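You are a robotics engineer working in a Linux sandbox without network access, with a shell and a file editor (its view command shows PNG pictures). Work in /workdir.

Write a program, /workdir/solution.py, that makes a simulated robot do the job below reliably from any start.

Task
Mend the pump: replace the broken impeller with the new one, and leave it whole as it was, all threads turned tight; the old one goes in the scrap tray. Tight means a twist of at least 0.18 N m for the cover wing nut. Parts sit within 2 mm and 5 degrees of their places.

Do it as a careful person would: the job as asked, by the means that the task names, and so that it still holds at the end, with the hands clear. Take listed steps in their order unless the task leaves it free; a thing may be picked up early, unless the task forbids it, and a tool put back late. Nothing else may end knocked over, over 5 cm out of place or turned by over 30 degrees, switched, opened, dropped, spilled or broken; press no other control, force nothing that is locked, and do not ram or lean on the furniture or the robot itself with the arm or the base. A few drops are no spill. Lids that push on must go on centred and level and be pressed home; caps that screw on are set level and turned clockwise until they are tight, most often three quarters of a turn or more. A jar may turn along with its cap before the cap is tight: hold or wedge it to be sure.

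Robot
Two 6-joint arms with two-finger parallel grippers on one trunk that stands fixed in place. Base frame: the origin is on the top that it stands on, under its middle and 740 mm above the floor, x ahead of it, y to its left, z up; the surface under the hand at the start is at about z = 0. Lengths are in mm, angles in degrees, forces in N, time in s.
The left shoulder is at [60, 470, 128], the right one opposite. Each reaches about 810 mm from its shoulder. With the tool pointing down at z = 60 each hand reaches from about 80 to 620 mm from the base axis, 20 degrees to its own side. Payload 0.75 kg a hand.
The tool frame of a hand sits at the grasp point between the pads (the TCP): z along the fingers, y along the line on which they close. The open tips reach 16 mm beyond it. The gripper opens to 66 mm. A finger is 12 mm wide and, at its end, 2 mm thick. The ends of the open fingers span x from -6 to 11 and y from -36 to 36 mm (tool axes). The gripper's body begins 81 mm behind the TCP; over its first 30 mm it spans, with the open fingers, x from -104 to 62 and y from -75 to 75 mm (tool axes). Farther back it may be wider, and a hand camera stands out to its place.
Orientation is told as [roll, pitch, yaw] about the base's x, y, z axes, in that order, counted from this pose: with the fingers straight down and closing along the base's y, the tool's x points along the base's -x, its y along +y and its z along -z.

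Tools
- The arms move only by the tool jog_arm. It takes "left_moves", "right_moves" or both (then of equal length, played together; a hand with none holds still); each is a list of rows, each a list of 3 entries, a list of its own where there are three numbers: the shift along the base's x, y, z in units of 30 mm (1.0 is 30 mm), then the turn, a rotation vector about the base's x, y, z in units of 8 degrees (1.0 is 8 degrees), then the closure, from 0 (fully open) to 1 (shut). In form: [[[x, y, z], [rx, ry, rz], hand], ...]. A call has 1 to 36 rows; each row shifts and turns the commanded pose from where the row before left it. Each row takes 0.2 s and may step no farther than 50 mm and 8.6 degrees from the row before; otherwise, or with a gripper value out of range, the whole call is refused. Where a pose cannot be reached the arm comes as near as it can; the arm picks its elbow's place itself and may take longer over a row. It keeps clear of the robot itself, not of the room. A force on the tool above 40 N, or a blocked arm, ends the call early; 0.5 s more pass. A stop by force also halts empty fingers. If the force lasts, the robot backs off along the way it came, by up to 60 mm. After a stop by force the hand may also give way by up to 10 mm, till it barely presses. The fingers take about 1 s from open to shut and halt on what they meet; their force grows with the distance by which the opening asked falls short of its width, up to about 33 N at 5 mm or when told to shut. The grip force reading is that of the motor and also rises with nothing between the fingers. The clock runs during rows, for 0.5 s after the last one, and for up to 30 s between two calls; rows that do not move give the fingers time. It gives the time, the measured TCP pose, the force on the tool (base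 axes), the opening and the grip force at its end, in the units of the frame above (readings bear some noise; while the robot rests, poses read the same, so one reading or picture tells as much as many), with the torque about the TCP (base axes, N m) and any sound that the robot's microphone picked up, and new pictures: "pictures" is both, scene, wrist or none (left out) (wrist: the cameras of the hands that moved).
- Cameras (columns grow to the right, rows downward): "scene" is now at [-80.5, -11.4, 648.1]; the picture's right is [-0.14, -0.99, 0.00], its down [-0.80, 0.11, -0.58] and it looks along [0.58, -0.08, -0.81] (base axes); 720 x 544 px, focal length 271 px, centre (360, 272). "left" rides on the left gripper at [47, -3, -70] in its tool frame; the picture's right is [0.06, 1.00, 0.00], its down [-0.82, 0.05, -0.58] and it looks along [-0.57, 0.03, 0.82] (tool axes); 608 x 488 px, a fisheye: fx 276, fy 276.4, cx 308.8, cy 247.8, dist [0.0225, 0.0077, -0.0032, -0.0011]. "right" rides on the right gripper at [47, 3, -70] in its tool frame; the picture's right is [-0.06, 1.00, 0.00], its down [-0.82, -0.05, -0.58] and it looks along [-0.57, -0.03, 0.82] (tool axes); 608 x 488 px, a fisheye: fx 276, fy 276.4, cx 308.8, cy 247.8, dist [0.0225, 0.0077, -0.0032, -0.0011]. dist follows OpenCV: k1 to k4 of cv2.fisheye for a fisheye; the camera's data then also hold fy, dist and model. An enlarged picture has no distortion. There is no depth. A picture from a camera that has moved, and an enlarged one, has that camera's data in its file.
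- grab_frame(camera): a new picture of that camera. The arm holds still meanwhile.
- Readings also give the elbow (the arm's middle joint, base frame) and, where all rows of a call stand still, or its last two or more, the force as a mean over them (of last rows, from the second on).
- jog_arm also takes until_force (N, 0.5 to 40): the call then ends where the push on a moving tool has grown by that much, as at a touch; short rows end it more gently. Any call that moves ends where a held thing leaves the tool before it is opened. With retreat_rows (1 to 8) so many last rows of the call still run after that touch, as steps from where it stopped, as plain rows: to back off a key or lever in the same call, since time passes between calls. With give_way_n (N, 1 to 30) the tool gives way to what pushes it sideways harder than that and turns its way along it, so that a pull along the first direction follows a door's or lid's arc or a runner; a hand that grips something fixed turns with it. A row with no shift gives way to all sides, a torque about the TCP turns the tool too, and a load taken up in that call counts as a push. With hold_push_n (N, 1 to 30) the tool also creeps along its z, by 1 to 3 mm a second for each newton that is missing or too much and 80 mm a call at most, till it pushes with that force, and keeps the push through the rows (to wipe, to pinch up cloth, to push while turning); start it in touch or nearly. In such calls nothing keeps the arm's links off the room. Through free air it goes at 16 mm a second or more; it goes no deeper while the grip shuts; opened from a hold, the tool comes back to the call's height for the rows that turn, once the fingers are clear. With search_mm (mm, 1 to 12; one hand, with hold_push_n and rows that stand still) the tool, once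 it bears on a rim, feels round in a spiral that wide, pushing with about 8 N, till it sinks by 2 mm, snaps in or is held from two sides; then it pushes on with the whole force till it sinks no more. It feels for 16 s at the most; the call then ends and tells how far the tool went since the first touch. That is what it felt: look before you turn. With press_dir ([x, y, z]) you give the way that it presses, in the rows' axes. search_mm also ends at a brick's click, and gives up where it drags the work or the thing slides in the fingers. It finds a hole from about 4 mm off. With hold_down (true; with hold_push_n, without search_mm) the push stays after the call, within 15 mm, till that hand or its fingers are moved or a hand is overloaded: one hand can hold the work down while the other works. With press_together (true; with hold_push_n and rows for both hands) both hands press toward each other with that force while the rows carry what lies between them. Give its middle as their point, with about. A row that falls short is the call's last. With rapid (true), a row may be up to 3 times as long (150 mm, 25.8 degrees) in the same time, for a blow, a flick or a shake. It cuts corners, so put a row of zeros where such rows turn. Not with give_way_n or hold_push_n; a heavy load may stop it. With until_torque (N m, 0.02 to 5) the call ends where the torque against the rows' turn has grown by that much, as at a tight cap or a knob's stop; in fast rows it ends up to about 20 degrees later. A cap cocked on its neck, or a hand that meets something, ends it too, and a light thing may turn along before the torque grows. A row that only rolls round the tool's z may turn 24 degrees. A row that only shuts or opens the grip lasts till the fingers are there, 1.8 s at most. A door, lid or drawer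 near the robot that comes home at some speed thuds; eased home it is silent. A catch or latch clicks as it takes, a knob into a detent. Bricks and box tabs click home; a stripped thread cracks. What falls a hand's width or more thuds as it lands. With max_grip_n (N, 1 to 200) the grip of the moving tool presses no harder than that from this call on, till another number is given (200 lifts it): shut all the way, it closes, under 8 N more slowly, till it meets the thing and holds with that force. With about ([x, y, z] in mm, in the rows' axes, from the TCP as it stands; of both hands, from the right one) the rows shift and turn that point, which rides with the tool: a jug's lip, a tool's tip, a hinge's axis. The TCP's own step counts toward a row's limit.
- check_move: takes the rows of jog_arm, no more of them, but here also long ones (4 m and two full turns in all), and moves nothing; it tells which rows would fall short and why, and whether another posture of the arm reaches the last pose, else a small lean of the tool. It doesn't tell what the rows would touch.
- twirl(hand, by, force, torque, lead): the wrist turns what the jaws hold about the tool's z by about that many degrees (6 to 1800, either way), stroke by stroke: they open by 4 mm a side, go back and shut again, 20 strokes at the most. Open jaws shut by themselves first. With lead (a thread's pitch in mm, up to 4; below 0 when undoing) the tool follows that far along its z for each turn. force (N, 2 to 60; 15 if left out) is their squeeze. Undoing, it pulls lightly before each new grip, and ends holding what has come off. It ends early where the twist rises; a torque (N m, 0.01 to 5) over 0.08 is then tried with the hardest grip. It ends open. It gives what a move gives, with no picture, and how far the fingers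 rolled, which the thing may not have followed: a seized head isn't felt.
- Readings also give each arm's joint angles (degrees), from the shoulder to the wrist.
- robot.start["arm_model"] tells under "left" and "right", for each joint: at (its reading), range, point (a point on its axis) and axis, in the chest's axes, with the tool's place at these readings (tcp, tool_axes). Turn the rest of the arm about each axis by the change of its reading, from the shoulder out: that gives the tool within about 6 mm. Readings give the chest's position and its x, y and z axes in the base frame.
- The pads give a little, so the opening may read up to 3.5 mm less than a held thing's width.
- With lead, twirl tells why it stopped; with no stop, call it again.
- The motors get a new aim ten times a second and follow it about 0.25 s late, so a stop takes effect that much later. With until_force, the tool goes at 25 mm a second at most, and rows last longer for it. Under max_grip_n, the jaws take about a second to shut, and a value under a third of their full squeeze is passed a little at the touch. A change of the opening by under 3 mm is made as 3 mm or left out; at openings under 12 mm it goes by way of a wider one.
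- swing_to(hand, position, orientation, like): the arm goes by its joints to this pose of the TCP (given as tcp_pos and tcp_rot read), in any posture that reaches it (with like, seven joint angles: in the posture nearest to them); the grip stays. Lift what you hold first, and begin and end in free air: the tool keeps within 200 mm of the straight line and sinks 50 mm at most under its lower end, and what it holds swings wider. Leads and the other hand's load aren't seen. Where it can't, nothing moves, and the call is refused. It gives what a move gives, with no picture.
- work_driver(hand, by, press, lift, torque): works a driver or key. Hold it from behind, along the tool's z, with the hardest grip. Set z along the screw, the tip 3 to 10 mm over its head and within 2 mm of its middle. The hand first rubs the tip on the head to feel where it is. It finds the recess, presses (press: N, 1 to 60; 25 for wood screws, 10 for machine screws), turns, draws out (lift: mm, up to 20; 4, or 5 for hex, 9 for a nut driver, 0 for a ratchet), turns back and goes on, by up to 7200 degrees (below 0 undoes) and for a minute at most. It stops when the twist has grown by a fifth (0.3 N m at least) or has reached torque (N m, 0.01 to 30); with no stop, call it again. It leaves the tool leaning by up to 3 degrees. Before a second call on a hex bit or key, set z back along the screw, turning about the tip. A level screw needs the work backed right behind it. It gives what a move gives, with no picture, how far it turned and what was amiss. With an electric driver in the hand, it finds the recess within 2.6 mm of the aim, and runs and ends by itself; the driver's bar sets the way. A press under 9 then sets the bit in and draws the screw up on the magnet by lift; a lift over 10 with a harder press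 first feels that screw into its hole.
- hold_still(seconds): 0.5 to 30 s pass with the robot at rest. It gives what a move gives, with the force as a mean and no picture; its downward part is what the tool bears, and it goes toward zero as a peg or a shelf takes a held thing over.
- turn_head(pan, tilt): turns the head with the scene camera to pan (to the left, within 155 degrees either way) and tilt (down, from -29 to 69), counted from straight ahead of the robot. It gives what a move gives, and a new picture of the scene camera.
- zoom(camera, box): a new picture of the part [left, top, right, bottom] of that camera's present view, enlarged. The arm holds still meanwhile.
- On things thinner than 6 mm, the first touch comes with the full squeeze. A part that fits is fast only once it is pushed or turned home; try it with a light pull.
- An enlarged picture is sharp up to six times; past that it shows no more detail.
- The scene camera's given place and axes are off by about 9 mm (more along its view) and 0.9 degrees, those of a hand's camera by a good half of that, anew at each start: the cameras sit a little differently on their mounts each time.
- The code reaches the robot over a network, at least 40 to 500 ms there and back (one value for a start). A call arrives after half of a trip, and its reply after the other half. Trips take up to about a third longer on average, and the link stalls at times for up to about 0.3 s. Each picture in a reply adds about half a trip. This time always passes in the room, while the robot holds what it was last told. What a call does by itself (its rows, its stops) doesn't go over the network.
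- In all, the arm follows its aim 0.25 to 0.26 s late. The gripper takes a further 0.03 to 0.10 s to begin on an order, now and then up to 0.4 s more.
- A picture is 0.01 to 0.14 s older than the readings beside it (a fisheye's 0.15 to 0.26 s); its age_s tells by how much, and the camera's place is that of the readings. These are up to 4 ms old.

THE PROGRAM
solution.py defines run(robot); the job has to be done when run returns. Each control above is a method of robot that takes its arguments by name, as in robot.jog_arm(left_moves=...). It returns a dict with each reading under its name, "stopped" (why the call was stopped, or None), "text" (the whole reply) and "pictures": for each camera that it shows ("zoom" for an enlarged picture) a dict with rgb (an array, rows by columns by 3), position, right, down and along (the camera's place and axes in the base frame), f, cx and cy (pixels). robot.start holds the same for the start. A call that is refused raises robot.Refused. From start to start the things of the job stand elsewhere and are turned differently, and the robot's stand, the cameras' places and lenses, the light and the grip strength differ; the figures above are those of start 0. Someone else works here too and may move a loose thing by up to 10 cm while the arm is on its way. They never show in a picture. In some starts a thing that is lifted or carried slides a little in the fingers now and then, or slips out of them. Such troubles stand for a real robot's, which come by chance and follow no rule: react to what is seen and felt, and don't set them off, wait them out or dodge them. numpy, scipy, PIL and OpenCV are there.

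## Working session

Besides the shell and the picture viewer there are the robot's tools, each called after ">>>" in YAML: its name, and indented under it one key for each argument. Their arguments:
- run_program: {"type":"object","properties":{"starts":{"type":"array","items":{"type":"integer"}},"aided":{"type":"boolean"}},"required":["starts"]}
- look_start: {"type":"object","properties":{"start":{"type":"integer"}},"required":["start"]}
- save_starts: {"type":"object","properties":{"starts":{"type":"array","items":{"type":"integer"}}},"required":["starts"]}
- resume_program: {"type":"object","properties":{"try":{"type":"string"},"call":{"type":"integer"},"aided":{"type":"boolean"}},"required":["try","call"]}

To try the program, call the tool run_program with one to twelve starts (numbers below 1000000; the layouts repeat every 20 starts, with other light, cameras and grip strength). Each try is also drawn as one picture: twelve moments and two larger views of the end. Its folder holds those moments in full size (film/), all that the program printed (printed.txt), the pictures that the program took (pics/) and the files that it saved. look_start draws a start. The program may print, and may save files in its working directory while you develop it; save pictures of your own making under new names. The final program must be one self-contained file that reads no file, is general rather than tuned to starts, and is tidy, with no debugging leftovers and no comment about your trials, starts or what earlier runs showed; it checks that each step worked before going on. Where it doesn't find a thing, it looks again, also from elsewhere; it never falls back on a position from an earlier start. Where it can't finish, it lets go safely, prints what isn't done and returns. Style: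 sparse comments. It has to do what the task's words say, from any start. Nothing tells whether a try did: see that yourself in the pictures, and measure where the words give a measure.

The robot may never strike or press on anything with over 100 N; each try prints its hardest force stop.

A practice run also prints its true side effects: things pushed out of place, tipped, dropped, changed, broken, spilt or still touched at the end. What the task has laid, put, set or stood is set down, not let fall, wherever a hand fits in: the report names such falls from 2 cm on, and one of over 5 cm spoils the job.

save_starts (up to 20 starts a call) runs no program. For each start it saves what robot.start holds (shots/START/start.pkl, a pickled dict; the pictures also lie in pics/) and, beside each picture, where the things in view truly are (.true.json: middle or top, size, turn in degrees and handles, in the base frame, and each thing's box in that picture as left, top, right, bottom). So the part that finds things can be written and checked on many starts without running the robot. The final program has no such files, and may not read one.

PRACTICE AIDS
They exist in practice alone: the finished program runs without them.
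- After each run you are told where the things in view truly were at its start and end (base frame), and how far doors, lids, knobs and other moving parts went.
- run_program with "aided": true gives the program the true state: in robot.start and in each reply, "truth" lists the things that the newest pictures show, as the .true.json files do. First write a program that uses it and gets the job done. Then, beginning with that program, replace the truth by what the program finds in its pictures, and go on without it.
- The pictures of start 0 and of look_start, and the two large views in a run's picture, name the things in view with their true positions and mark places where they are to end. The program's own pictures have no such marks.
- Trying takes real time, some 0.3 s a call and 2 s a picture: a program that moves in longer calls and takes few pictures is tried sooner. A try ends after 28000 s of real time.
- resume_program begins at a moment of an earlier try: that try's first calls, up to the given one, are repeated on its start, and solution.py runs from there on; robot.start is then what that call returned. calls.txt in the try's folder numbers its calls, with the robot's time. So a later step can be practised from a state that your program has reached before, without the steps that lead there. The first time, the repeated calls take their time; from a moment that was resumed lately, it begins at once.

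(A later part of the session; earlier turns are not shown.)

View /workdir/tmp/sc0.jpg

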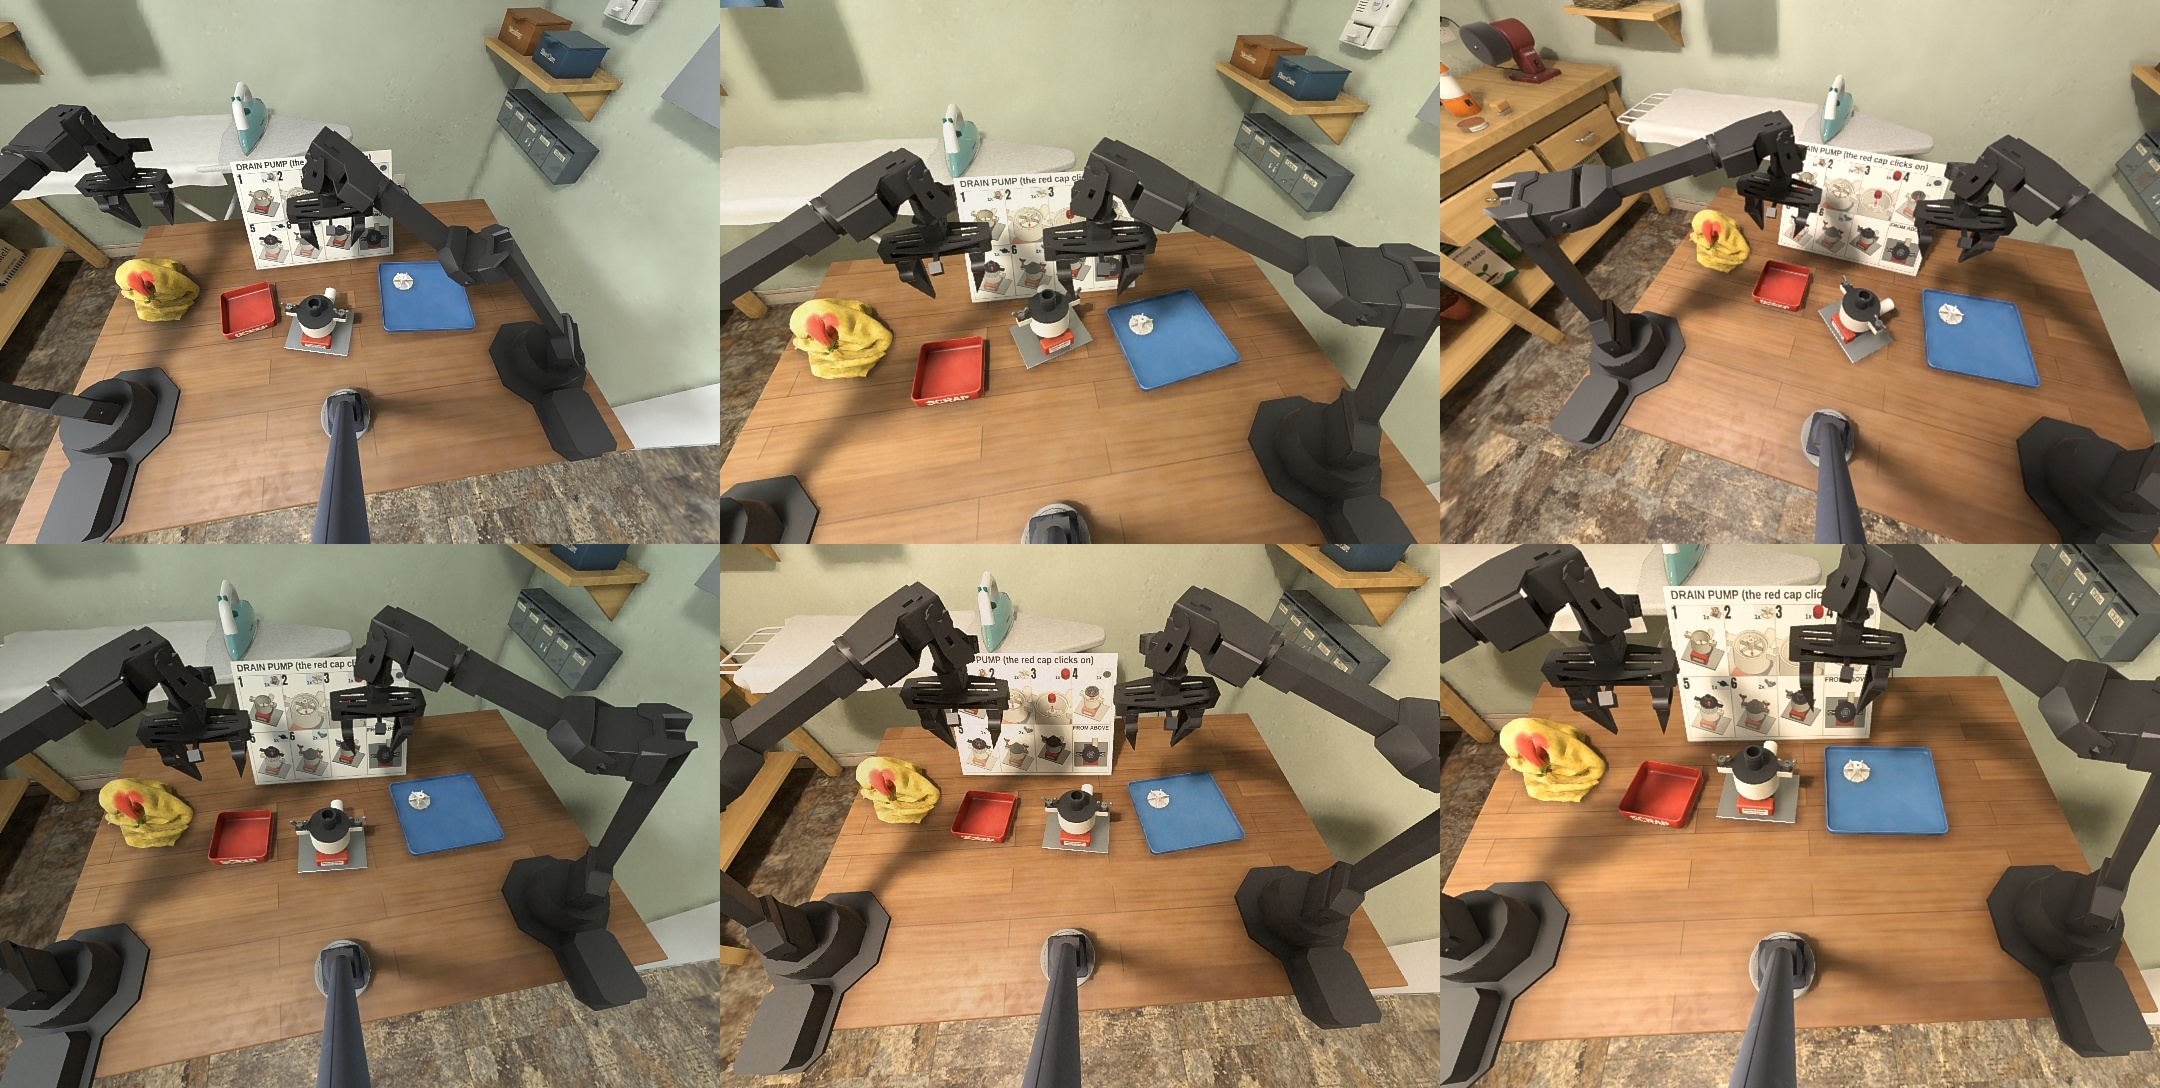

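```bash
cd /workdir; cat > solution.py <<'E'
import numpy as np
def run(robot):
    s=robot.start
    def mv(hand,d,n):
        rows=[[[x/30/n for x in d],[0,0,0],0]]*n
        return robot.jog_arm(**{hand+'_moves':rows},pictures='none')
    r=mv('right',[-40,-300,50],12)
    print(r['text'])
    r=robot.turn_head(pan=2,tilt=45)
    print(r['text'])
    from PIL import Image
    sc=r['pictures']['scene']
    def pr(p):
        d=np.array(p)-sc['position']
        return sc['cx']+sc['f']*d@sc['right']/(d@sc['along']), sc['cy']+sc['f']*d@sc['down']/(d@sc['along'])
    for p,h in (([527,19,133],95),([527,120,180],45),([527,-80,180],45),([500,120,70],45),([500,-80,70],45),([218,43,100],50),([329,-200,16],20)):
        u,v=pr(p)
        r=robot.zoom(camera='scene',box=[int(u-h),int(v-h*.75),int(u+h),int(v+h*.75)])
        print(r['text'],{k:(v if k!='rgb' else v.shape) for k,v in r['pictures']['zoom'].items()})
E
```

```text
(no output)
```

>>> run_program:
  starts: [0]
  aided: true

```text
start 0: the program ran to its end; ended at 9 s after 9 calls; force stops 0; side effects: none; picture: runs/002_start0/film.png
truly, at the start (base frame, mm): drain pump middle [218.0, 43.0, 59.0], turned -105.0 degrees; new impeller middle [329.0, -200.0, 16.0], turned -96.0 degrees; lint screen middle [209.0, 45.0, 112.0], turned -105.0 degrees; pump cover middle [209.0, 45.0, 125.0], turned -105.0 degrees; cover wing nut middle [224.0, 103.0, 120.0], turned -105.0 degrees; cover wing nut middle [194.0, -13.0, 120.0], turned -105.0 degrees; scrap tray top [285.0, 231.0, 4.0], turned -78.0 degrees; yellow t-shirt middle [386.0, 487.0, 34.0], its own corners (two of the hem, then the upper outer ends) [[387.0, 418.0, 2.0], [387.0, 474.0, 1.0], [480.0, 515.0, 1.0], [305.0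, 428.0, 5.0]], the middle of its top edge [392.0, 578.0, 2.0], 21% lying open; drain pump leaflet middle [527.0, 19.0, 133.0], turned -89.0 degrees; scrap tray middle [285.0, 231.0, 18.0], turned -78.0 degrees; blue parts tray middle [279.0, -246.0, 8.0], turned -96.0 degrees
truly, at the end (base frame, mm): drain pump middle [218.0, 43.0, 59.0], turned -105.0 degrees; new impeller middle [329.0, -200.0, 16.0], turned -96.0 degrees; pump cover middle [209.0, 45.0, 125.0], turned -105.0 degrees; cover wing nut middle [224.0, 103.0, 120.0], turned -105.0 degrees; cover wing nut middle [194.0, -13.0, 120.0], turned -105.0 degrees; scrap tray top [285.0, 231.0, 4.0], turned -78.0 degrees; yellow t-shirt middle [386.0, 487.0, 34.0], its own corners (two of the hem, then the upper outer ends) [[387.0, 418.0, 2.0], [387.0, 474.0, 1.0], [480.0, 515.0, 1.0], [305.0, 428.0, 5.0]], the middle of its top edge [392.0, 578.0, 2.0], 21% lying open; scrap tray middle [285.0, 231.0, 18.0], turned -78.0 degrees; blue parts tray middle [279.0, -246.0, 8.0], turned -96.0 degrees; drain pump leaflet middle [527.0, 19.0, 133.0], turned -89.0 degrees
pos: [254.0, -316.1, 308.6]
right_tcp_rot: [0.0, 0.4, 0.0]
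right_ft_force: [5.5, 5.6, 4.6]
right_moment: [0.1, -0.21, -0.03]
right_gripper_width: 66.0
right_grasp_force: 0.1
right_joint angles: [38.2, -18.9, 0.0, 94.1, 0.3, 105.2, 38.2]
right_elbow: [28.2, -495.0, 431.1]
chest position: [0.2, -0.1, 127.9]
chest axes: [[1.0, 0.0, 0.0], [0.0, 1.0, 0.0], [0.0, 0.0, 1.0]]
head pan, tilt: [1.9, 45.0]
3.79 times; it has an f, cx and cy of its own {'position': array([-69.7,   3.1, 661.9]), 'right': array([ 0.0341, -0.9994,  0.    ]), 'down': array([-0.707 , -0.0241, -0.7068]), 'along': array([ 0.7063,  0.0241, -0.7075]), 'f': 1026.0, 'cx': 356.2, 'cy': 336.4, 'age_s': 0.042, 'rgb': (544, 720, 3)}
8.00 times; it has an f, cx and cy of its own {'position': array([-69.7,   3.1, 661.9]), 'right': array([ 0.0341, -0.9994,  0.    ]), 'down': array([-0.707 , -0.0241, -0.7068]), 'along': array([ 0.7063,  0.0241, -0.7075]), 'f': 2165.9, 'cx': 640.0, 'cy': 516.0, 'age_s': 0.047, 'rgb': (544, 720, 3)}
8.00 times; it has an f, cx and cy of its own {'position': array([-69.7,   3.1, 661.9]), 'right': array([ 0.0341, -0.9994,  0.    ]), 'down': array([-0.707 , -0.0241, -0.7068]), 'along': array([ 0.7063,  0.0241, -0.7075]), 'f': 2165.9, 'cx': 72.0, 'cy': 504.0, 'age_s': 0.048, 'rgb': (544, 720, 3)}
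8.00 times; it has an f, cx and cy of its own {'position': array([-69.7,   3.1, 661.9]), 'right': array([ 0.0341, -0.9994,  0.    ]), 'down': array([-0.707 , -0.0241, -0.7068]), 'along': array([ 0.7063,  0.0241, -0.7075]), 'f': 2165.9, 'cx': 624.0, 'cy': 244.0, 'age_s': 0.04, 'rgb': (544, 720, 3)}
8.00 times; it has an f, cx and cy of its own {'position': array([-69.7,   3.1, 661.9]), 'right': array([ 0.0341, -0.9994,  0.    ]), 'down': array([-0.707 , -0.0241, -0.7068]), 'along': array([ 0.7063,  0.0241, -0.7075]), 'f': 2165.9, 'cx': 96.0, 'cy': 228.0, 'age_s': 0.055, 'rgb': (544, 720, 3)}
7.20 times; it has an f, cx and cy of its own {'position': array([-69.7,   3.1, 661.9]), 'right': array([ 0.0341, -0.9994,  0.    ]), 'down': array([-0.707 , -0.0241, -0.7068]), 'along': array([ 0.7063,  0.0241, -0.7075]), 'f': 1949.3, 'cx': 460.8, 'cy': -350.8, 'age_s': 0.036, 'rgb': (544, 720, 3)}
16.00 times; it has an f, cx and cy of its own {'position': array([-69.7,   3.1, 661.9]), 'right': array([ 0.0341, -0.9994,  0.    ]), 'down': array([-0.707 , -0.0241, -0.7068]), 'along': array([ 0.7063,  0.0241, -0.7075]), 'f': 4331.8, 'cx': -904.0, 'cy': -784.0, 'age_s': 0.041, 'rgb': (544, 720, 3)}
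```

```bash
cd /workdir; ls -R runs/002_start0; cat runs/002_start0/calls.txt; head -c 2500 runs/002_start0/printed.txt; cd runs/002_start0/pics; python3 -c "
import cv2,glob,numpy as np
f=sorted(glob.glob('*zoom.png'));print(f)
I=[cv2.imread(x) for x in f]
cv2.imwrite('/workdir/tmp/a.png',np.vstack([np.hstack(I[1:3]),np.hstack(I[3:5])]))
cv2.imwrite('/workdir/tmp/b.png',np.hstack(I[5:7]))
"
```

```text
runs/002_start0:
calls.txt
film
film.png
pics
printed.txt
solution.py

runs/002_start0/film:
00_0s.png
01_0s.png
02_0s.png
03_5s.png
04_5s.png
05_5s.png
06_5s.png
07_5s.png
08_5s.png
09_9s.png
10_9s.png
11_9s.png

runs/002_start0/pics:
000_left.json
000_left.png
000_right.json
000_right.png
000_scene.json
000_scene.png
002_scene.json
002_scene.png
003_zoom.json
003_zoom.png
004_zoom.json
004_zoom.png
005_zoom.json
005_zoom.png
006_zoom.json
006_zoom.png
007_zoom.json
007_zoom.png
008_zoom.json
008_zoom.png
009_zoom.json
009_zoom.png
1 3.2 s jog_arm
2 4.7 s turn_head
3 5.2 s zoom
4 5.8 s zoom
5 6.3 s zoom
6 6.9 s zoom
7 7.5 s zoom
8 8.0 s zoom
9 8.5 s zoom
t: 3.2
left_tcp_pos: [396.4, 365.7, 255.0]
left_tcp_rot: [0.2, 0.5, -0.1]
left_ft_force: [-0.8, 0.7, -1.0]
left_moment: [-0.06, -0.05, -0.04]
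left_gripper_width: 66.0
left_grasp_force: 0.0
left_joint angles: [17.3, -0.7, 0.0, 85.8, -0.1, 95.6, 17.2]
left_elbow: [113.1, 452.8, 429.1]
right_tcp_pos: [254.2, -315.1, 308.8]
right_tcp_rot: [0.0, 0.3, 0.1]
right_ft_force: [5.5, 5.3, 4.9]
right_moment: [0.14, -0.24, -0.02]
right_gripper_width: 66.0
right_grasp_force: 0.0
right_joint angles: [38.4, -18.8, 0.0, 93.9, 0.2, 105.2, 38.3]
right_elbow: [28.2, -495.0, 431.1]
right joints allow a turn about the tool's z of: [130.0, -210.0]
chest position: [0.2, -0.1, 127.9]
chest axes: [[1.0, 0.0, 0.0], [0.0, 1.0, 0.0], [0.0, 0.0, 1.0]]
head pan, tilt: [-8.2, 54.3]
t: 4.7
left_tcp_pos: [396.4, 365.7, 255.0]
left_tcp_rot: [0.2, 0.5, -0.1]
left_ft_force: [0.3, 0.6, -0.7]
left_moment: [-0.02, -0.03, -0.04]
left_gripper_width: 66.0
left_grasp_force: 0.0
left_joint angles: [17.3, -0.7, 0.0, 85.8, -0.1, 95.6, 17.2]
left_elbow: [113.1, 452.8, 429.1]
right_tcp_pos: [254.0, -316.1, 308.6]
right_tcp_rot: [0.0, 0.4, 0.0]
right_ft_force: [5.5, 5.6, 4.6]
right_moment: [0.1, -0.21, -0.03]
right_gripper_width: 66.0
right_grasp_force: 0.1
right_joint angles: [38.2, -18.9, 0.0, 94.1, 0.3, 105.2, 38.2]
right_elbow: [28.2, -495.0, 431.1]
chest position: [0.2, -0.1, 127.9]
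chest axes: [[1.0, 0.0, 0.0], [0.0, 1.0, 0.0], [0.0, 0.0, 1.0]]
head pan, tilt: [1.9, 45.0]
3.79 times; it has an f, cx and cy of its own {'position': array([-69.7,   3.1, 661.9]), 'right': array([ 0.0341, -0.9994,  0.    ]), 'down': array([-0.707 , -0.0241, -0.7068]), 'along': array([ 0.7063,  0.0241, -0.7075]), 'f': 1026.0, 'cx': 356.2, 'cy': 336.4, 'age_s': 0.042, 'rgb': (544, 720, 3)}
8.00 times; it has an f, cx and cy of its own {'position': array([-69.7,   3.1, 661.9]), 'right': array([ 0.0341, -0.9994,  0.    ]), 'down': array([-0.707 , -0.0241, -0.7068]), 'along': array([ 0.7063,  0.0241, -0.7075]), 'f': 2165.9, 'cx': 640.0, 'cy': 516.0, 'age_s': 0.047, 'rgb': (544, 720, 3)}
8.00 times; it has an f, cx and cy of its own {'position': array([-69.7,   3.1, 661.9]), 'right': array([ 0.0341, -0.9994,  0.    ]), 'down': array([-0.707 , -0.0241, -0.7068]), 'along': array([ 0.7063,  0.0241, -0.7075]), 'f': 2165.9, 'cx': 72.0, 'cy': 504.0, 'age_s': 0.048, 'rgb': (544, 720, 3)}
8.00 times; it has an f, cx and cy of its own {'position': array([-69.7,   3.1, 661.9]), 'right': array([ 0.0341, -0.9994,  0.    ]), 'down': array([['003_zoom.png', '004_zoom.png', '005_zoom.png', '006_zoom.png', '007_zoom.png', '008_zoom.png', '009_zoom.png']
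```

View /workdir/tmp/a.png

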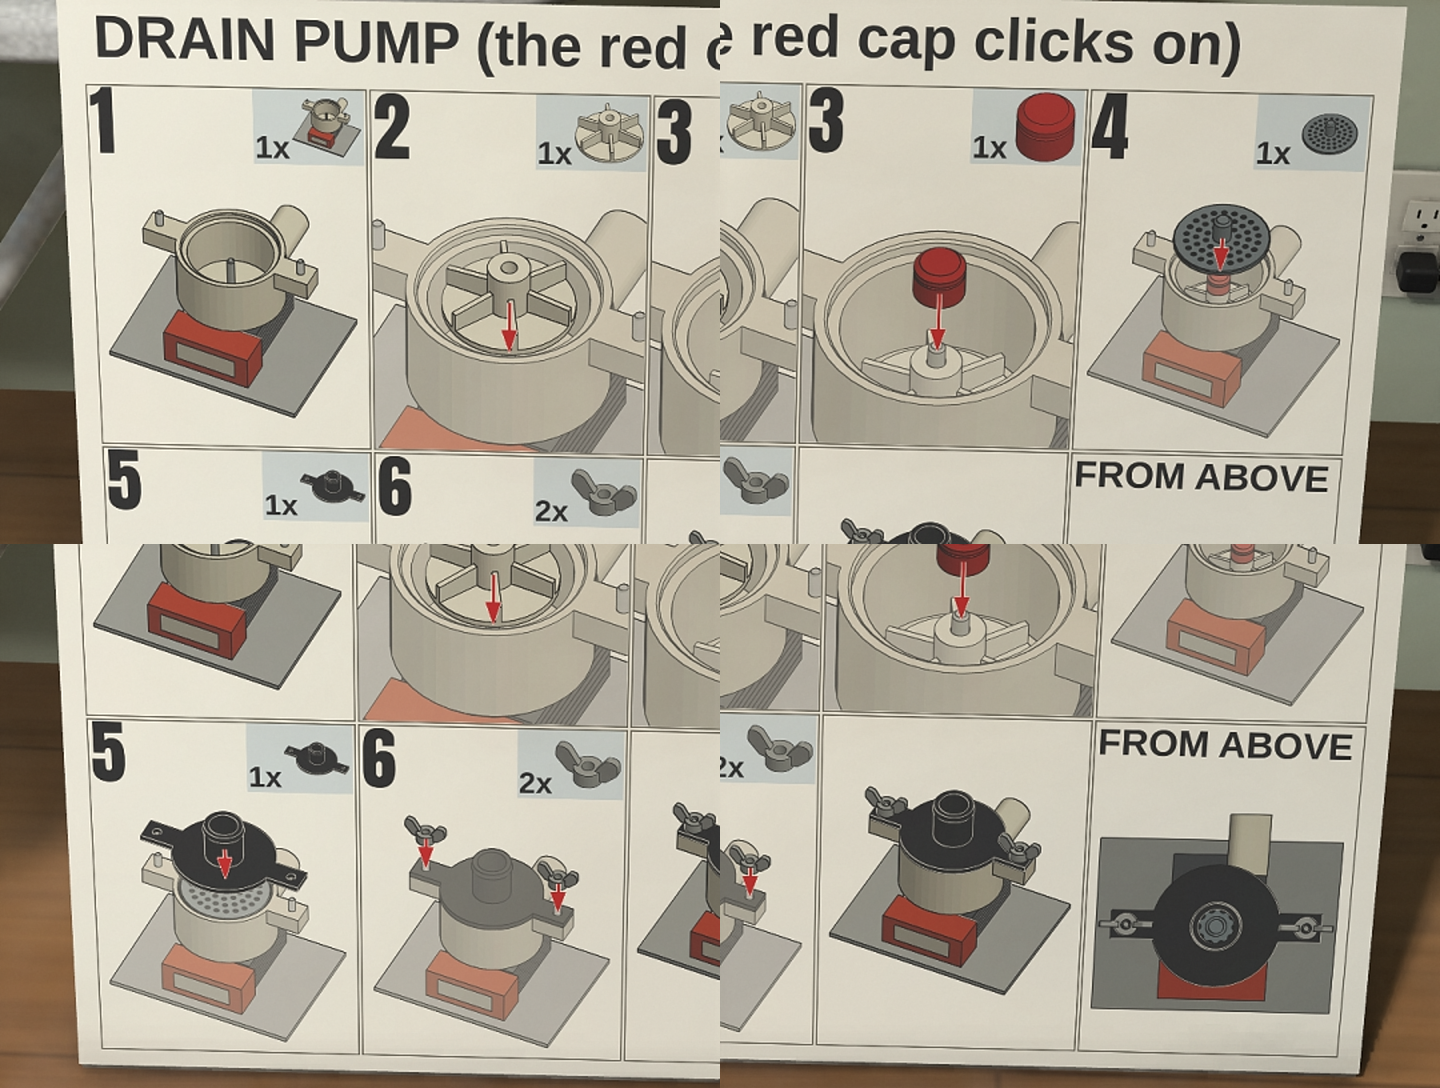

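View /workdir/tmp/b.png

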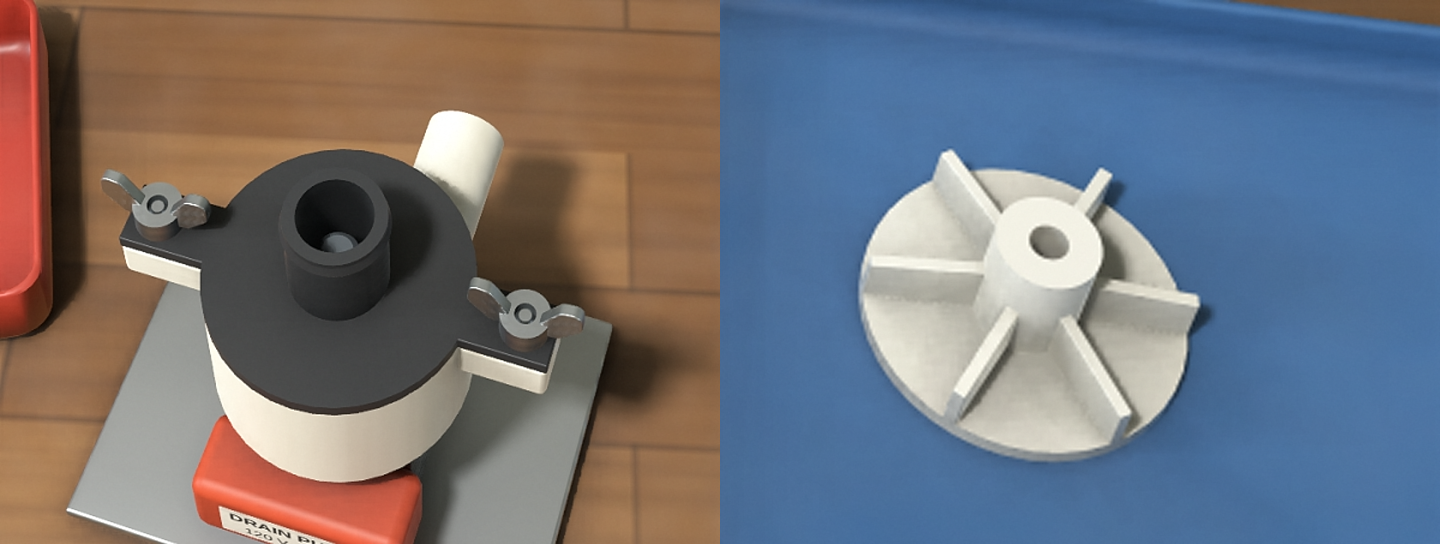

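```bash
cd /workdir; cat > solution.py <<'E'
import numpy as np, os, sys
from scipy.spatial.transform import Rotation as Rot
R0=np.diag([-1.,1,-1])
def run(robot):
    print(os.getcwd(), os.listdir('.'), sys.version)
    s=robot.start
    print(s['truth'][:2])
    last=[s]
    def mv(hand,d,n=1,rv=(0,0,0),g=0,still=0,**k):
        rows=[[[x/30/n for x in d],[x/8/n for x in rv],g]]*n+[[[0,0,0],[0,0,0],g]]*still
        k.setdefault('pictures','none')
        r=robot.jog_arm(**{hand+'_moves':rows},**k)
        p0=np.array(last[0][hand+'_tcp_pos']); last[0]=r
        print(r['t'],hand,np.round(d,1),rv,'->',r[hand+'_tcp_pos'],np.round(r[hand+'_tcp_pos']-p0,1),r[hand+'_tcp_rot'],r[hand+'_ft_force'],r[hand+'_joint angles'],r[hand+'_gripper_width'],r['stopped'])
        return r
    def goto(hand,p):
        d=np.array(p)-last[0][hand+'_tcp_pos']
        return mv(hand,d,max(1,int(np.linalg.norm(d)/20)))
    goto('right',[194,-13,200])
    for i in range(3): mv('right',[0,0,0])
    for i in range(3): goto('right',[194,-13,200])
    for ax in range(3):
        for sg in (1,-1):
            for i in range(8):
                d=[0,0,0]; d[ax]=sg*1.0
                mv('right',d)
    r=mv('right',[0,0,0],pictures='both')
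    print(r['text'])
    goto('right',[194,-13,160])
    r=mv('right',[0,0,0],pictures='both')
    r=robot.zoom(camera='right',box=[154,20,454,260])
    print({k:(v if k!='rgb' else v.shape) for k,v in r['pictures']['zoom'].items()})
    r=mv('right',[0,0,0],g=0.7,pictures='wrist')
    r=mv('right',[0,0,0],g=1,pictures='wrist')
    r=robot.zoom(camera='right',box=[234,150,384,270])
    r=mv('right',[0,0,0],g=0)
    goto('right',[230,40,190])
    r=mv('right',[0,0,0],pictures='both')
    r=robot.zoom(camera='right',box=[104,0,504,320])
E
```

```text
(no output)
```

>>> run_program:
  starts: [0]
  aided: true

```text
start 0: the program ran to its end; ended at 74 s after 66 calls; force stops 0; side effects: none; picture: runs/003_start0/film.png
truly, at the start (base frame, mm): drain pump middle [218.0, 43.0, 59.0], turned -105.0 degrees; new impeller middle [329.0, -200.0, 16.0], turned -96.0 degrees; lint screen middle [209.0, 45.0, 112.0], turned -105.0 degrees; pump cover middle [209.0, 45.0, 125.0], turned -105.0 degrees; cover wing nut middle [224.0, 103.0, 120.0], turned -105.0 degrees; cover wing nut middle [194.0, -13.0, 120.0], turned -105.0 degrees; scrap tray top [285.0, 231.0, 4.0], turned -78.0 degrees; yellow t-shirt middle [386.0, 487.0, 34.0], its own corners (two of the hem, then the upper outer ends) [[387.0, 418.0, 2.0], [387.0, 474.0, 1.0], [480.0, 515.0, 1.0], [305.0, 428.0, 5.0]], the middle of its top edge [392.0, 578.0, 2.0], 21% lying open; drain pump leaflet middle [527.0, 19.0, 133.0], turned -89.0 degrees; scrap tray middle [285.0, 231.0, 18.0], turned -78.0 degrees; blue parts tray middle [279.0, -246.0, 8.0], turned -96.0 degrees
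truly, at the end (base frame, mm): drain pump middle [218.0, 43.0, 59.0], turned -105.0 degrees; new impeller middle [329.0, -200.0, 16.0], turned -96.0 degrees; lint screen middle [209.0, 45.0, 112.0], turned -105.0 degrees; pump cover middle [209.0, 45.0, 125.0], turned -105.0 degrees; cover wing nut middle [224.0, 103.0, 120.0], turned -105.0 degrees; cover wing nut middle [194.0, -13.0, 120.0], turned -105.0 degrees; scrap tray top [285.0, 231.0, 4.0], turned -78.0 degrees; yellow t-shirt middle [386.0, 487.0, 34.0], its own corners (two of the hem, then the upper outer ends) [[387.0, 418.0, 2.0], [387.0, 474.0, 1.0], [480.0, 515.0, 1.0], [305.0, 428.0, 5.0]], the middle of its top edge [392.0, 578.0, 2.0], 21% lying open; scrap tray middle [285.0, 231.0, 18.0], turned -78.0 degrees; drain pump leaflet middle [527.0, 19.0, 133.0], turned -89.0 degrees; blue parts tray middle [279.0, -246.0, 8.0], turned -96.0 degrees
(0, 0, 0) -> [194.7, -12.7, 207.0] [-0.3 -0.2 -2.2] [-1.3, 0.3, 0.1] [3.8, 12.3, 4.8] [73.6, 25.6, 0.0, 58.0, -0.1, 97.8, 73.5] 66.0 None
60.5 right [0 0 0] (0, 0, 0) -> [194.7, -12.8, 207.0] [ 0.  -0.1  0. ] [-1.3, 0.3, 0.1] [3.2, 11.4, 5.1] [73.6, 25.5, 0.0, 58.0, -0.1, 97.8, 73.5] 66.0 None
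t: 60.5
left_tcp_pos: [396.5, 365.5, 254.9]
left_tcp_rot: [0.4, 0.5, -0.1]
left_ft_force: [-0.2, 0.8, 0.7]
left_mean force: [0.14, -0.4, 0.15]
left_moment: [-0.06, 0.01, 0.0]
left_gripper_width: 66.0
left_grasp_force: 0.1
left_joint angles: [17.3, -0.7, 0.0, 85.8, -0.2, 95.6, 17.2]
left_elbow: [113.1, 452.8, 429.1]
right_tcp_pos: [194.7, -12.8, 207.0]
right_tcp_rot: [-1.3, 0.3, 0.1]
right_ft_force: [3.2, 11.4, 5.1]
right_mean force: [3.57, 11.74, 4.86]
right_moment: [-0.25, 0.08, -0.03]
right_gripper_width: 66.0
right_grasp_force: 0.1
right_joint angles: [73.6, 25.5, 0.0, 58.0, -0.1, 97.8, 73.5]
right_elbow: [112.0, -294.0, 372.9]
right joints allow a turn about the tool's z of: [100.0, -240.0]
chest position: [0.2, -0.1, 127.9]
chest axes: [[1.0, 0.0, 0.0], [0.0, 1.0, 0.0], [0.0, 0.0, 1.0]]
head pan, tilt: [-8.2, 54.3]
62.1 right [ -0.7  -0.2 -47. ] (0, 0, 0) -> [194.7, -14.0, 156.3] [  0.   -1.2 -50.7] [-1.8, 0.4, 0.1] [4.0, 13.3, 1.8] [73.6, 25.4, 0.0, 68.0, -0.1, 88.5, 73.5] 66.0 None
63.2 right [0 0 0] (0, 0, 0) -> [194.5, -14.2, 155.8] [-0.2 -0.2 -0.5] [-1.8, 0.4, 0.1] [4.1, 13.8, 2.4] [73.6, 25.4, 0.0, 68.1, -0.1, 88.4, 73.5] 66.0 None
{'position': array([148.6,  -9. , 225.9]), 'right': array([ 0.0585,  0.9978, -0.0301]), 'down': array([ 0.8204, -0.0308,  0.571 ]), 'along': array([ 0.5688, -0.0581, -0.8204]), 'f': 383.2, 'cx': 316.4, 'cy': 527.0, 'age_s': 0.25, 'rgb': (608, 608, 3)}
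65.8 right [0 0 0] (0, 0, 0) -> [194.5, -14.7, 154.7] [ 0.  -0.5 -1.1] [-1.8, 0.4, 0.1] [3.1, 9.2, -0.4] [73.6, 25.3, 0.0, 68.5, -0.1, 88.1, 73.5] 20.2 None
67.4 right [0 0 0] (0, 0, 0) -> [194.5, -14.8, 154.9] [ 0.  -0.1  0.2] [-1.8, 0.3, 0.1] [3.2, 9.4, 0.6] [73.6, 25.2, 0.0, 68.5, -0.2, 88.1, 73.5] 0.0 None
70.0 right [0 0 0] (0, 0, 0) -> [193.8, -14.7, 155.4] [-0.7  0.1  0.5] [-1.7, 0.5, 0.1] [2.2, 7.0, -0.3] [73.6, 25.2, 0.0, 68.5, 0.1, 88.1, 73.4] 66.0 None
71.5 right [36.2 54.7 34.6] (0, 0, 0) -> [230.2, 39.6, 202.8] [36.4 54.3 47.4] [-0.2, 0.1, 0.1] [-4.6, -11.5, -3.7] [71.5, 47.7, 0.0, 19.4, 0.1, 113.2, 71.4] 66.0 None
72.6 right [0 0 0] (0, 0, 0) -> [230.5, 40.1, 203.1] [0.3 0.5 0.3] [-0.2, 0.1, 0.1] [-3.7, -10.8, -3.6] [71.5, 48.4, 0.0, 18.0, 0.1, 113.9, 71.4] 66.0 None
```

```bash
cd /workdir; head -60 runs/003_start0/printed.txt | cut -c1-260; cd runs/003_start0/pics; ls *.png; python3 -c "
import cv2,glob,numpy as np
f=sorted(glob.glob('*right.png')+glob.glob('*zoom.png'))[1:];print(f)
I=[cv2.imread(x) for x in f]
I=[cv2.copyMakeBorder(i,0,608-i.shape[0],0,608-i.shape[1],0) for i in I]
while len(I)<8: I.append(I[0]*0)
cv2.imwrite('/workdir/tmp/a.jpg',np.vstack([np.hstack(I[:4]),np.hstack(I[4:8])]))
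"
```

```text
/workdir/runs/003_start0 ['.link', 'solution.py', 'printed.txt', 'pics'] 3.13.15 (main, Aug  5 2026, 12:25:43) [GCC 15.3.0]
[{'name': 'drain pump', 'centre': [218.0, 43.0, 59.0], 'size': [160.0, 138.0, 118.0], 'yaw': -105.0, 'tilt': 0, 'foot_top_z': [0.0, 118.0]}, {'name': 'new impeller', 'centre': [329.0, -200.0, 16.0], 'size': [56.0, 56.0, 24.0], 'yaw': -96.0, 'tilt': 0, 'foot_to
1.7 right [-95.9   2.9 -51.7] (0, 0, 0) -> [194.4, -12.2, 192.3] [-95.5   3.7 -59.4] [-1.9, 0.5, 0.2] [4.9, 15.9, 4.6] [73.6, 25.9, 0.0, 60.2, 0.0, 95.8, 73.4] 66.0 None
2.8 right [0 0 0] (0, 0, 0) -> [193.7, -12.1, 192.2] [-0.7  0.1 -0.1] [-1.8, 0.5, 0.2] [4.9, 14.8, 4.4] [73.7, 25.8, 0.0, 60.5, 0.0, 95.6, 73.5] 66.0 None
3.9 right [0 0 0] (0, 0, 0) -> [193.7, -12.2, 192.3] [ 0.  -0.1  0.1] [-1.8, 0.5, 0.2] [4.3, 12.6, 3.1] [73.7, 25.8, 0.0, 60.5, 0.0, 95.6, 73.5] 66.0 None
5.0 right [0 0 0] (0, 0, 0) -> [193.6, -12.3, 192.4] [-0.1 -0.1  0.1] [-1.8, 0.5, 0.2] [3.5, 12.5, 3.5] [73.7, 25.7, 0.0, 60.5, 0.0, 95.6, 73.5] 66.0 None
6.0 right [ 0.4 -0.7  7.6] (0, 0, 0) -> [193.2, -13.3, 196.7] [-0.4 -1.   4.3] [-2.0, 0.5, 0.2] [-0.2, -2.1, -6.0] [73.8, 25.7, 0.0, 59.8, 0.0, 96.6, 73.5] 66.0 None
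7.1 right [0.8 0.3 3.3] (0, 0, 0) -> [193.4, -13.4, 200.7] [ 0.2 -0.1  4. ] [-1.8, 0.5, 0.2] [-1.3, -2.8, -5.1] [73.8, 25.7, 0.0, 59.0, 0.0, 97.2, 73.5] 66.0 None
8.2 right [ 0.6  0.4 -0.7] (0, 0, 0) -> [193.0, -13.2, 201.5] [-0.4  0.2  0.8] [-1.8, 0.5, 0.2] [-0.2, -1.2, -4.6] [73.7, 25.6, 0.0, 59.0, 0.0, 97.3, 73.5] 66.0 None
9.2 right [1. 0. 0.] (0, 0, 0) -> [193.8, -13.3, 201.7] [ 0.8 -0.1  0.2] [-1.7, 0.5, 0.1] [-0.9, -0.9, -3.6] [73.7, 25.6, 0.0, 58.9, 0.0, 97.3, 73.5] 66.0 None
10.3 right [1. 0. 0.] (0, 0, 0) -> [194.5, -12.9, 204.0] [0.7 0.4 2.3] [-1.4, 0.4, 0.1] [-1.3, -4.5, -5.2] [73.6, 25.6, 0.0, 58.5, 0.0, 97.4, 73.4] 66.0 None
11.3 right [1. 0. 0.] (0, 0, 0) -> [195.7, -13.1, 204.3] [ 1.2 -0.2  0.3] [-1.4, 0.4, 0.1] [-1.5, -3.6, -4.7] [73.5, 25.6, 0.0, 58.5, 0.0, 97.4, 73.3] 66.0 None
12.4 right [1. 0. 0.] (0, 0, 0) -> [196.2, -13.4, 204.7] [ 0.5 -0.3  0.4] [-1.4, 0.4, 0.1] [-1.2, -4.5, -5.5] [73.4, 25.6, 0.0, 58.4, 0.0, 97.5, 73.2] 66.0 None
13.4 right [1. 0. 0.] (0, 0, 0) -> [197.7, -13.2, 206.1] [1.5 0.2 1.4] [-1.2, 0.3, 0.1] [-2.5, -5.9, -5.5] [73.2, 25.5, 0.0, 58.2, 0.0, 97.5, 73.1] 66.0 None
14.5 right [1. 0. 0.] (0, 0, 0) -> [198.4, -13.6, 206.5] [ 0.7 -0.4  0.4] [-1.1, 0.3, 0.1] [-0.9, -4.0, -4.9] [73.1, 25.5, 0.0, 58.1, 0.0, 97.5, 73.0] 66.0 None
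15.6 right [1. 0. 0.] (0, 0, 0) -> [200.2, -13.9, 207.4] [ 1.8 -0.3  0.9] [-1.0, 0.3, 0.1] [-2.6, -8.2, -5.2] [72.9, 25.5, 0.0, 58.0, 0.0, 97.6, 72.8] 66.0 None
16.7 right [1. 0. 0.] (0, 0, 0) -> [201.0, -13.8, 207.7] [0.8 0.1 0.3] [-1.0, 0.2, 0.1] [-0.7, 0.3, -1.4] [72.8, 25.5, 0.0, 57.9, 0.0, 97.6, 72.7] 66.0 None
17.7 right [-1.  0.  0.] (0, 0, 0) -> [201.1, -13.8, 207.8] [0.1 0.  0.1] [-1.0, 0.2, 0.1] [-0.2, 1.1, 0.7] [72.8, 25.5, 0.0, 57.9, 0.0, 97.6, 72.7] 66.0 None
18.8 right [-1.  0.  0.] (0, 0, 0) -> [201.0, -13.8, 207.9] [-0.1  0.   0.1] [-1.0, 0.2, 0.1] [-0.4, 1.8, -0.7] [72.8, 25.5, 0.0, 57.9, 0.0, 97.6, 72.7] 66.0 None
19.9 right [-1.  0.  0.] (0, 0, 0) -> [201.0, -13.8, 208.0] [0.  0.  0.1] [-1.0, 0.2, 0.1] [1.4, 1.0, 0.1] [72.8, 25.5, 0.0, 57.9, 0.0, 97.6, 72.7] 66.0 None
20.9 right [-1.  0.  0.] (0, 0, 0) -> [200.6, -13.7, 207.9] [-0.4  0.1 -0.1] [-1.0, 0.2, 0.1] [3.0, 10.9, 4.8] [72.9, 25.5, 0.0, 58.0, 0.0, 97.6, 72.7] 66.0 None
22.0 right [-1.  0.  0.] (0, 0, 0) -> [198.4, -13.4, 207.9] [-2.2  0.3  0. ] [-1.0, 0.2, 0.2] [1.5, 4.8, 1.9] [73.2, 25.5, 0.0, 58.0, 0.0, 97.6, 72.9] 66.0 None
23.1 right [-1.  0.  0.] (0, 0, 0) -> [198.3, -13.4, 208.0] [-0.1  0.   0.1] [-1.0, 0.2, 0.2] [2.0, 5.4, 1.8] [73.2, 25.4, 0.0, 58.0, 0.0, 97.6, 72.9] 66.0 None
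24.1 right [-1.  0.  0.] (0, 0, 0) -> [197.4, -13.5, 207.1] [-0.9 -0.1 -0.9] [-1.1, 0.3, 0.2] [3.9, 11.4, 4.7] [73.3, 25.4, 0.0, 58.1, 0.0, 97.6, 73.0] 66.0 None
25.2 right [-1.  0.  0.] (0, 0, 0) -> [196.7, -13.3, 207.1] [-0.7  0.2  0. ] [-1.1, 0.3, 0.2] [3.4, 11.7, 5.1] [73.4, 25.4, 0.0, 58.2, 0.0, 97.6, 73.1] 66.0 None
26.2 right [0. 1. 0.] (0, 0, 0) -> [195.4, -13.4, 207.3] [-1.3 -0.1  0.2] [-1.2, 0.3, 0.2] [2.1, 4.4, 1.4] [73.5, 25.4, 0.0, 58.2, 0.0, 97.6, 73.3] 66.0 None
27.3 right [0. 1. 0.] (0, 0, 0) -> [195.2, -13.3, 207.4] [-0.2  0.1  0.1] [-1.1, 0.3, 0.2] [-0.8, -4.9, -3.4] [73.5, 25.4, 0.0, 58.2, 0.0, 97.6, 73.3] 66.0 None
28.4 right [0. 1. 0.] (0, 0, 0) -> [195.1, -12.9, 208.1] [-0.1  0.4  0.7] [-1.0, 0.2, 0.2] [-2.4, -9.3, -5.6] [73.6, 25.4, 0.0, 58.1, 0.0, 97.6, 73.3] 66.0 None
29.5 right [0. 1. 0.] (0, 0, 0) -> [195.1, -12.0, 210.2] [0.  0.9 2.1] [-0.8, 0.1, 0.2] [-2.3, -10.3, -6.4] [73.6, 25.4, 0.0, 57.7, 0.0, 97.7, 73.4] 66.0 None
30.5 right [0. 1. 0.] (0, 0, 0) -> [194.7, -11.3, 213.3] [-0.4  0.7  3.1] [-0.4, 0.0, 0.2] [-2.8, -13.0, -5.6] [73.7, 25.4, 0.0, 57.1, 0.0, 98.0, 73.4] 66.0 None
31.6 right [0. 1. 0.] (0, 0, 0) -> [195.0, -10.4, 215.2] [0.3 0.9 1.9] [-0.1, -0.1, 0.2] [-4.1, -14.8, -5.9] [73.7, 25.4, 0.0, 56.7, -0.1, 98.1, 73.4] 66.0 None
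32.6 right [0. 1. 0.] (0, 0, 0) -> [195.3, -9.5, 216.0] [0.3 0.9 0.8] [-0.1, -0.1, 0.2] [-4.1, -14.0, -7.4] [73.7, 25.6, 0.0, 56.2, -0.1, 98.3, 73.4] 66.0 None
33.7 right [0. 1. 0.] (0, 0, 0) -> [195.0, -8.2, 215.3] [-0.3  1.3 -0.7] [-0.1, -0.1, 0.2] [-3.3, -14.9, -6.3] [73.7, 25.9, 0.0, 55.9, -0.1, 98.4, 73.5] 66.0 None
34.8 right [ 0. -1.  0.] (0, 0, 0) -> [195.0, -7.9, 215.2] [ 0.   0.3 -0.1] [-0.1, -0.1, 0.2] [-3.4, -12.9, -6.4] [73.7, 25.9, 0.0, 55.8, -0.1, 98.4, 73.5] 66.0 None
35.8 right [ 0. -1.  0.] (0, 0, 0) -> [194.9, -7.8, 215.3] [-0.1  0.1  0.1] [-0.1, -0.1, 0.2] [-0.6, -5.2, -1.6] [73.7, 25.9, 0.0, 55.8, -0.1, 98.4, 73.5] 66.0 None
36.9 right [ 0. -1.  0.] (0, 0, 0) -> [194.7, -9.0, 213.6] [-0.2 -1.2 -1.7] [-0.4, 0.0, 0.2] [2.1, 7.0, 4.2] [73.7, 25.9, 0.0, 56.1, -0.1, 98.4, 73.5] 66.0 None
38.0 right [ 0. -1.  0.] (0, 0, 0) -> [194.7, -9.2, 213.3] [ 0.  -0.2 -0.3] [-0.5, 0.0, 0.2] [1.9, 6.7, 5.1] [73.7, 25.9, 0.0, 56.1, -0.1, 98.4, 73.5] 66.0 None
39.0 right [ 0. -1.  0.] (0, 0, 0) -> [194.4, -10.2, 209.9] [-0.3 -1.  -3.4] [-0.9, 0.2, 0.2] [3.5, 9.9, 5.3] [73.7, 25.9, 0.0, 56.8, -0.1, 98.2, 73.5] 66.0 None
40.1 right [ 0. -1.  0.] (0, 0, 0) -> [194.4, -10.9, 207.5] [ 0.  -0.7 -2.4] [-1.2, 0.2, 0.2] [3.0, 11.5, 5.9] [73.7, 25.9, 0.0, 57.3, -0.1, 98.0, 73.5] 66.0 None
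41.2 right [ 0. -1.  0.] (0, 0, 0) -> [194.3, -11.1, 206.3] [-0.1 -0.2 -1.2] [-1.3, 0.3, 0.2] [3.2, 12.1, 4.1] [73.7, 25.9, 0.0, 57.6, -0.1, 97.9, 73.5] 66.0 None
42.2 right [ 0. -1.  0.] (0, 0, 0) -> [193.9, -12.1, 204.2] [-0.4 -1.  -2.1] [-1.6, 0.4, 0.2] [3.6, 13.0, 5.5] [73.7, 25.9, 0.0, 58.0, -0.1, 97.8, 73.5] 66.0 None
43.3 right [0. 0. 1.] (0, 0, 0) -> [194.0, -12.2, 204.2] [ 0.1 -0.1  0. ] [-1.6, 0.4, 0.2] [2.3, 7.0, 0.6] [73.7, 25.9, 0.0, 58.0, -0.1, 97.7, 73.5] 66.0 None
44.4 right [0. 0. 1.] (0, 0, 0) -> [194.0, -12.4, 204.5] [ 0.  -0.2  0.3] [-1.6, 0.4, 0.2] [0.5, 2.7, -3.1] [73.7, 25.8, 0.0, 58.0, -0.1, 97.8, 73.5] 66.0 None
45.4 right [0. 0. 1.] (0, 0, 0) -> [194.2, -12.7, 204.6] [ 0.2 -0.3  0.1] [-1.6, 0.4, 0.1] [-0.6, 0.5, -3.0] [73.7, 25.8, 0.0, 58.0, -0.1, 97.8, 73.5] 66.0 None
46.5 right [0. 0. 1.] (0, 0, 0) -> [193.8, -13.3, 205.1] [-0.4 -0.6  0.5] [-1.8, 0.4, 0.1] [-0.9, -3.0, -4.8] [73.7, 25.8, 0.0, 58.0, -0.1, 98.1, 73.5] 66.0 None
47.6 right [0. 0. 1.] (0, 0, 0) -> [194.0, -13.5, 206.8] [ 0.2 -0.2  1.7] [-1.7, 0.4, 0.1] [-2.2, -3.9, -5.5] [73.7, 25.8, 0.0, 57.8, -0.1, 98.3, 73.5] 66.0 None
48.7 right [0. 0. 1.] (0, 0, 0) -> [194.3, -13.4, 208.3] [0.3 0.1 1.5] [-1.7, 0.4, 0.1] [-0.6, -4.2, -5.2] [73.7, 25.7, 0.0, 57.5, -0.1, 98.5, 73.5] 66.0 None
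49.7 right [0. 0. 1.] (0, 0, 0) -> [194.2, -13.4, 210.8] [-0.1  0.   2.5] [-1.5, 0.3, 0.1] [-1.8, -5.2, -5.9] [73.7, 25.7, 0.0, 57.0, -0.1, 98.8, 73.5] 66.0 None
50.8 right [0. 0. 1.] (0, 0, 0) -> [194.1, -13.4, 212.1] [-0.1  0.   1.3] [-1.4, 0.3, 0.1] [-1.8, -5.4, -6.0] [73.7, 25.7, 0.0, 56.8, -0.1, 99.0, 73.5] 66.0 None
51.9 right [ 0.  0. -1.] (0, 0, 0) -> [194.2, -13.4, 212.5] [0.1 0.  0.4] [-1.4, 0.3, 0.1] [-0.4, -0.5, -2.4] [73.6, 25.7, 0.0, 56.7, -0.1, 99.0, 73.5] 66.0 None
52.9 right [ 0.  0. -1.] (0, 0, 0) -> [194.3, -13.3, 212.8] [0.1 0.1 0.3] [-1.4, 0.3, 0.1] [-0.1, 2.5, -0.5] [73.6, 25.7, 0.0, 56.7, -0.1, 99.0, 73.5] 66.0 None
54.0 right [ 0.  0. -1.] (0, 0, 0) -> [194.4, -13.3, 212.9] [0.1 0.  0.1] [-1.3, 0.3, 0.1] [1.1, 5.5, 1.0] [73.6, 25.6, 0.0, 56.7, -0.1, 99.0, 73.5] 66.0 None
55.1 right [ 0.  0. -1.] (0, 0, 0) -> [194.8, -12.5, 212.0] [ 0.4  0.8 -0.9] [-1.1, 0.2, 0.1] [4.1, 10.9, 7.0] [73.6, 25.6, 0.0, 56.9, -0.1, 98.6, 73.5] 66.0 None
56.2 right [ 0.  0. -1.] (0, 0, 0) -> [194.7, -12.7, 210.0] [-0.1 -0.2 -2. ] [-1.3, 0.3, 0.1] [4.3, 13.5, 4.2] [73.6, 25.6, 0.0, 57.3, -0.1, 98.4, 73.5] 66.0 None
57.3 right [ 0.  0. -1.] (0, 0, 0) -> [194.8, -12.6, 209.9] [ 0.1  0.1 -0.1] [-1.2, 0.2, 0.1] [2.5, 9.4, 4.4] [73.6, 25.6, 0.0, 57.4, -0.1, 98.3, 73.5] 66.0 None
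58.4 right [ 0.  0. -1.] (0, 0, 0) -> [195.0, -12.5, 209.2] [ 0.2  0.1 -0.7] [-1.1, 0.2, 0.1] [3.1, 11.5, 5.3] [73.6, 25.6, 0.0, 57.5, -0.1, 98.1, 73.5] 66.0 None
59.4 right [ 0.  0. -1.] (0, 0, 0) -> [194.7, -12.7, 207.0] [-0.3 -0.2 -2.2] [-1.3, 0.3, 0.1] [3.8, 12.3, 4.8] [73.6, 25.6, 0.0, 58.0, -0.1, 97.8, 73.5] 66.0 None
60.5 right [0 0 0] (0, 0, 0) -> [194.7, -12.8, 207.0] [ 0.  -0.1  0. ] [-1.3, 0.3, 0.1] [3.2, 11.4, 5.1] [73.6, 25.5, 0.0, 58.0, -0.1, 97.8, 73.5] 66.0 None
t: 60.5
left_tcp_pos: [396.5, 365.5, 254.9]
000_left.png
000_right.png
000_scene.png
067_right.png
067_scene.png
069_right.png
069_scene.png
070_zoom.png
071_right.png
072_right.png
073_zoom.png
077_right.png
077_scene.png
078_zoom.png
['067_right.png', '069_right.png', '070_zoom.png', '071_right.png', '072_right.png', '073_zoom.png', '077_right.png', '078_zoom.png']
```

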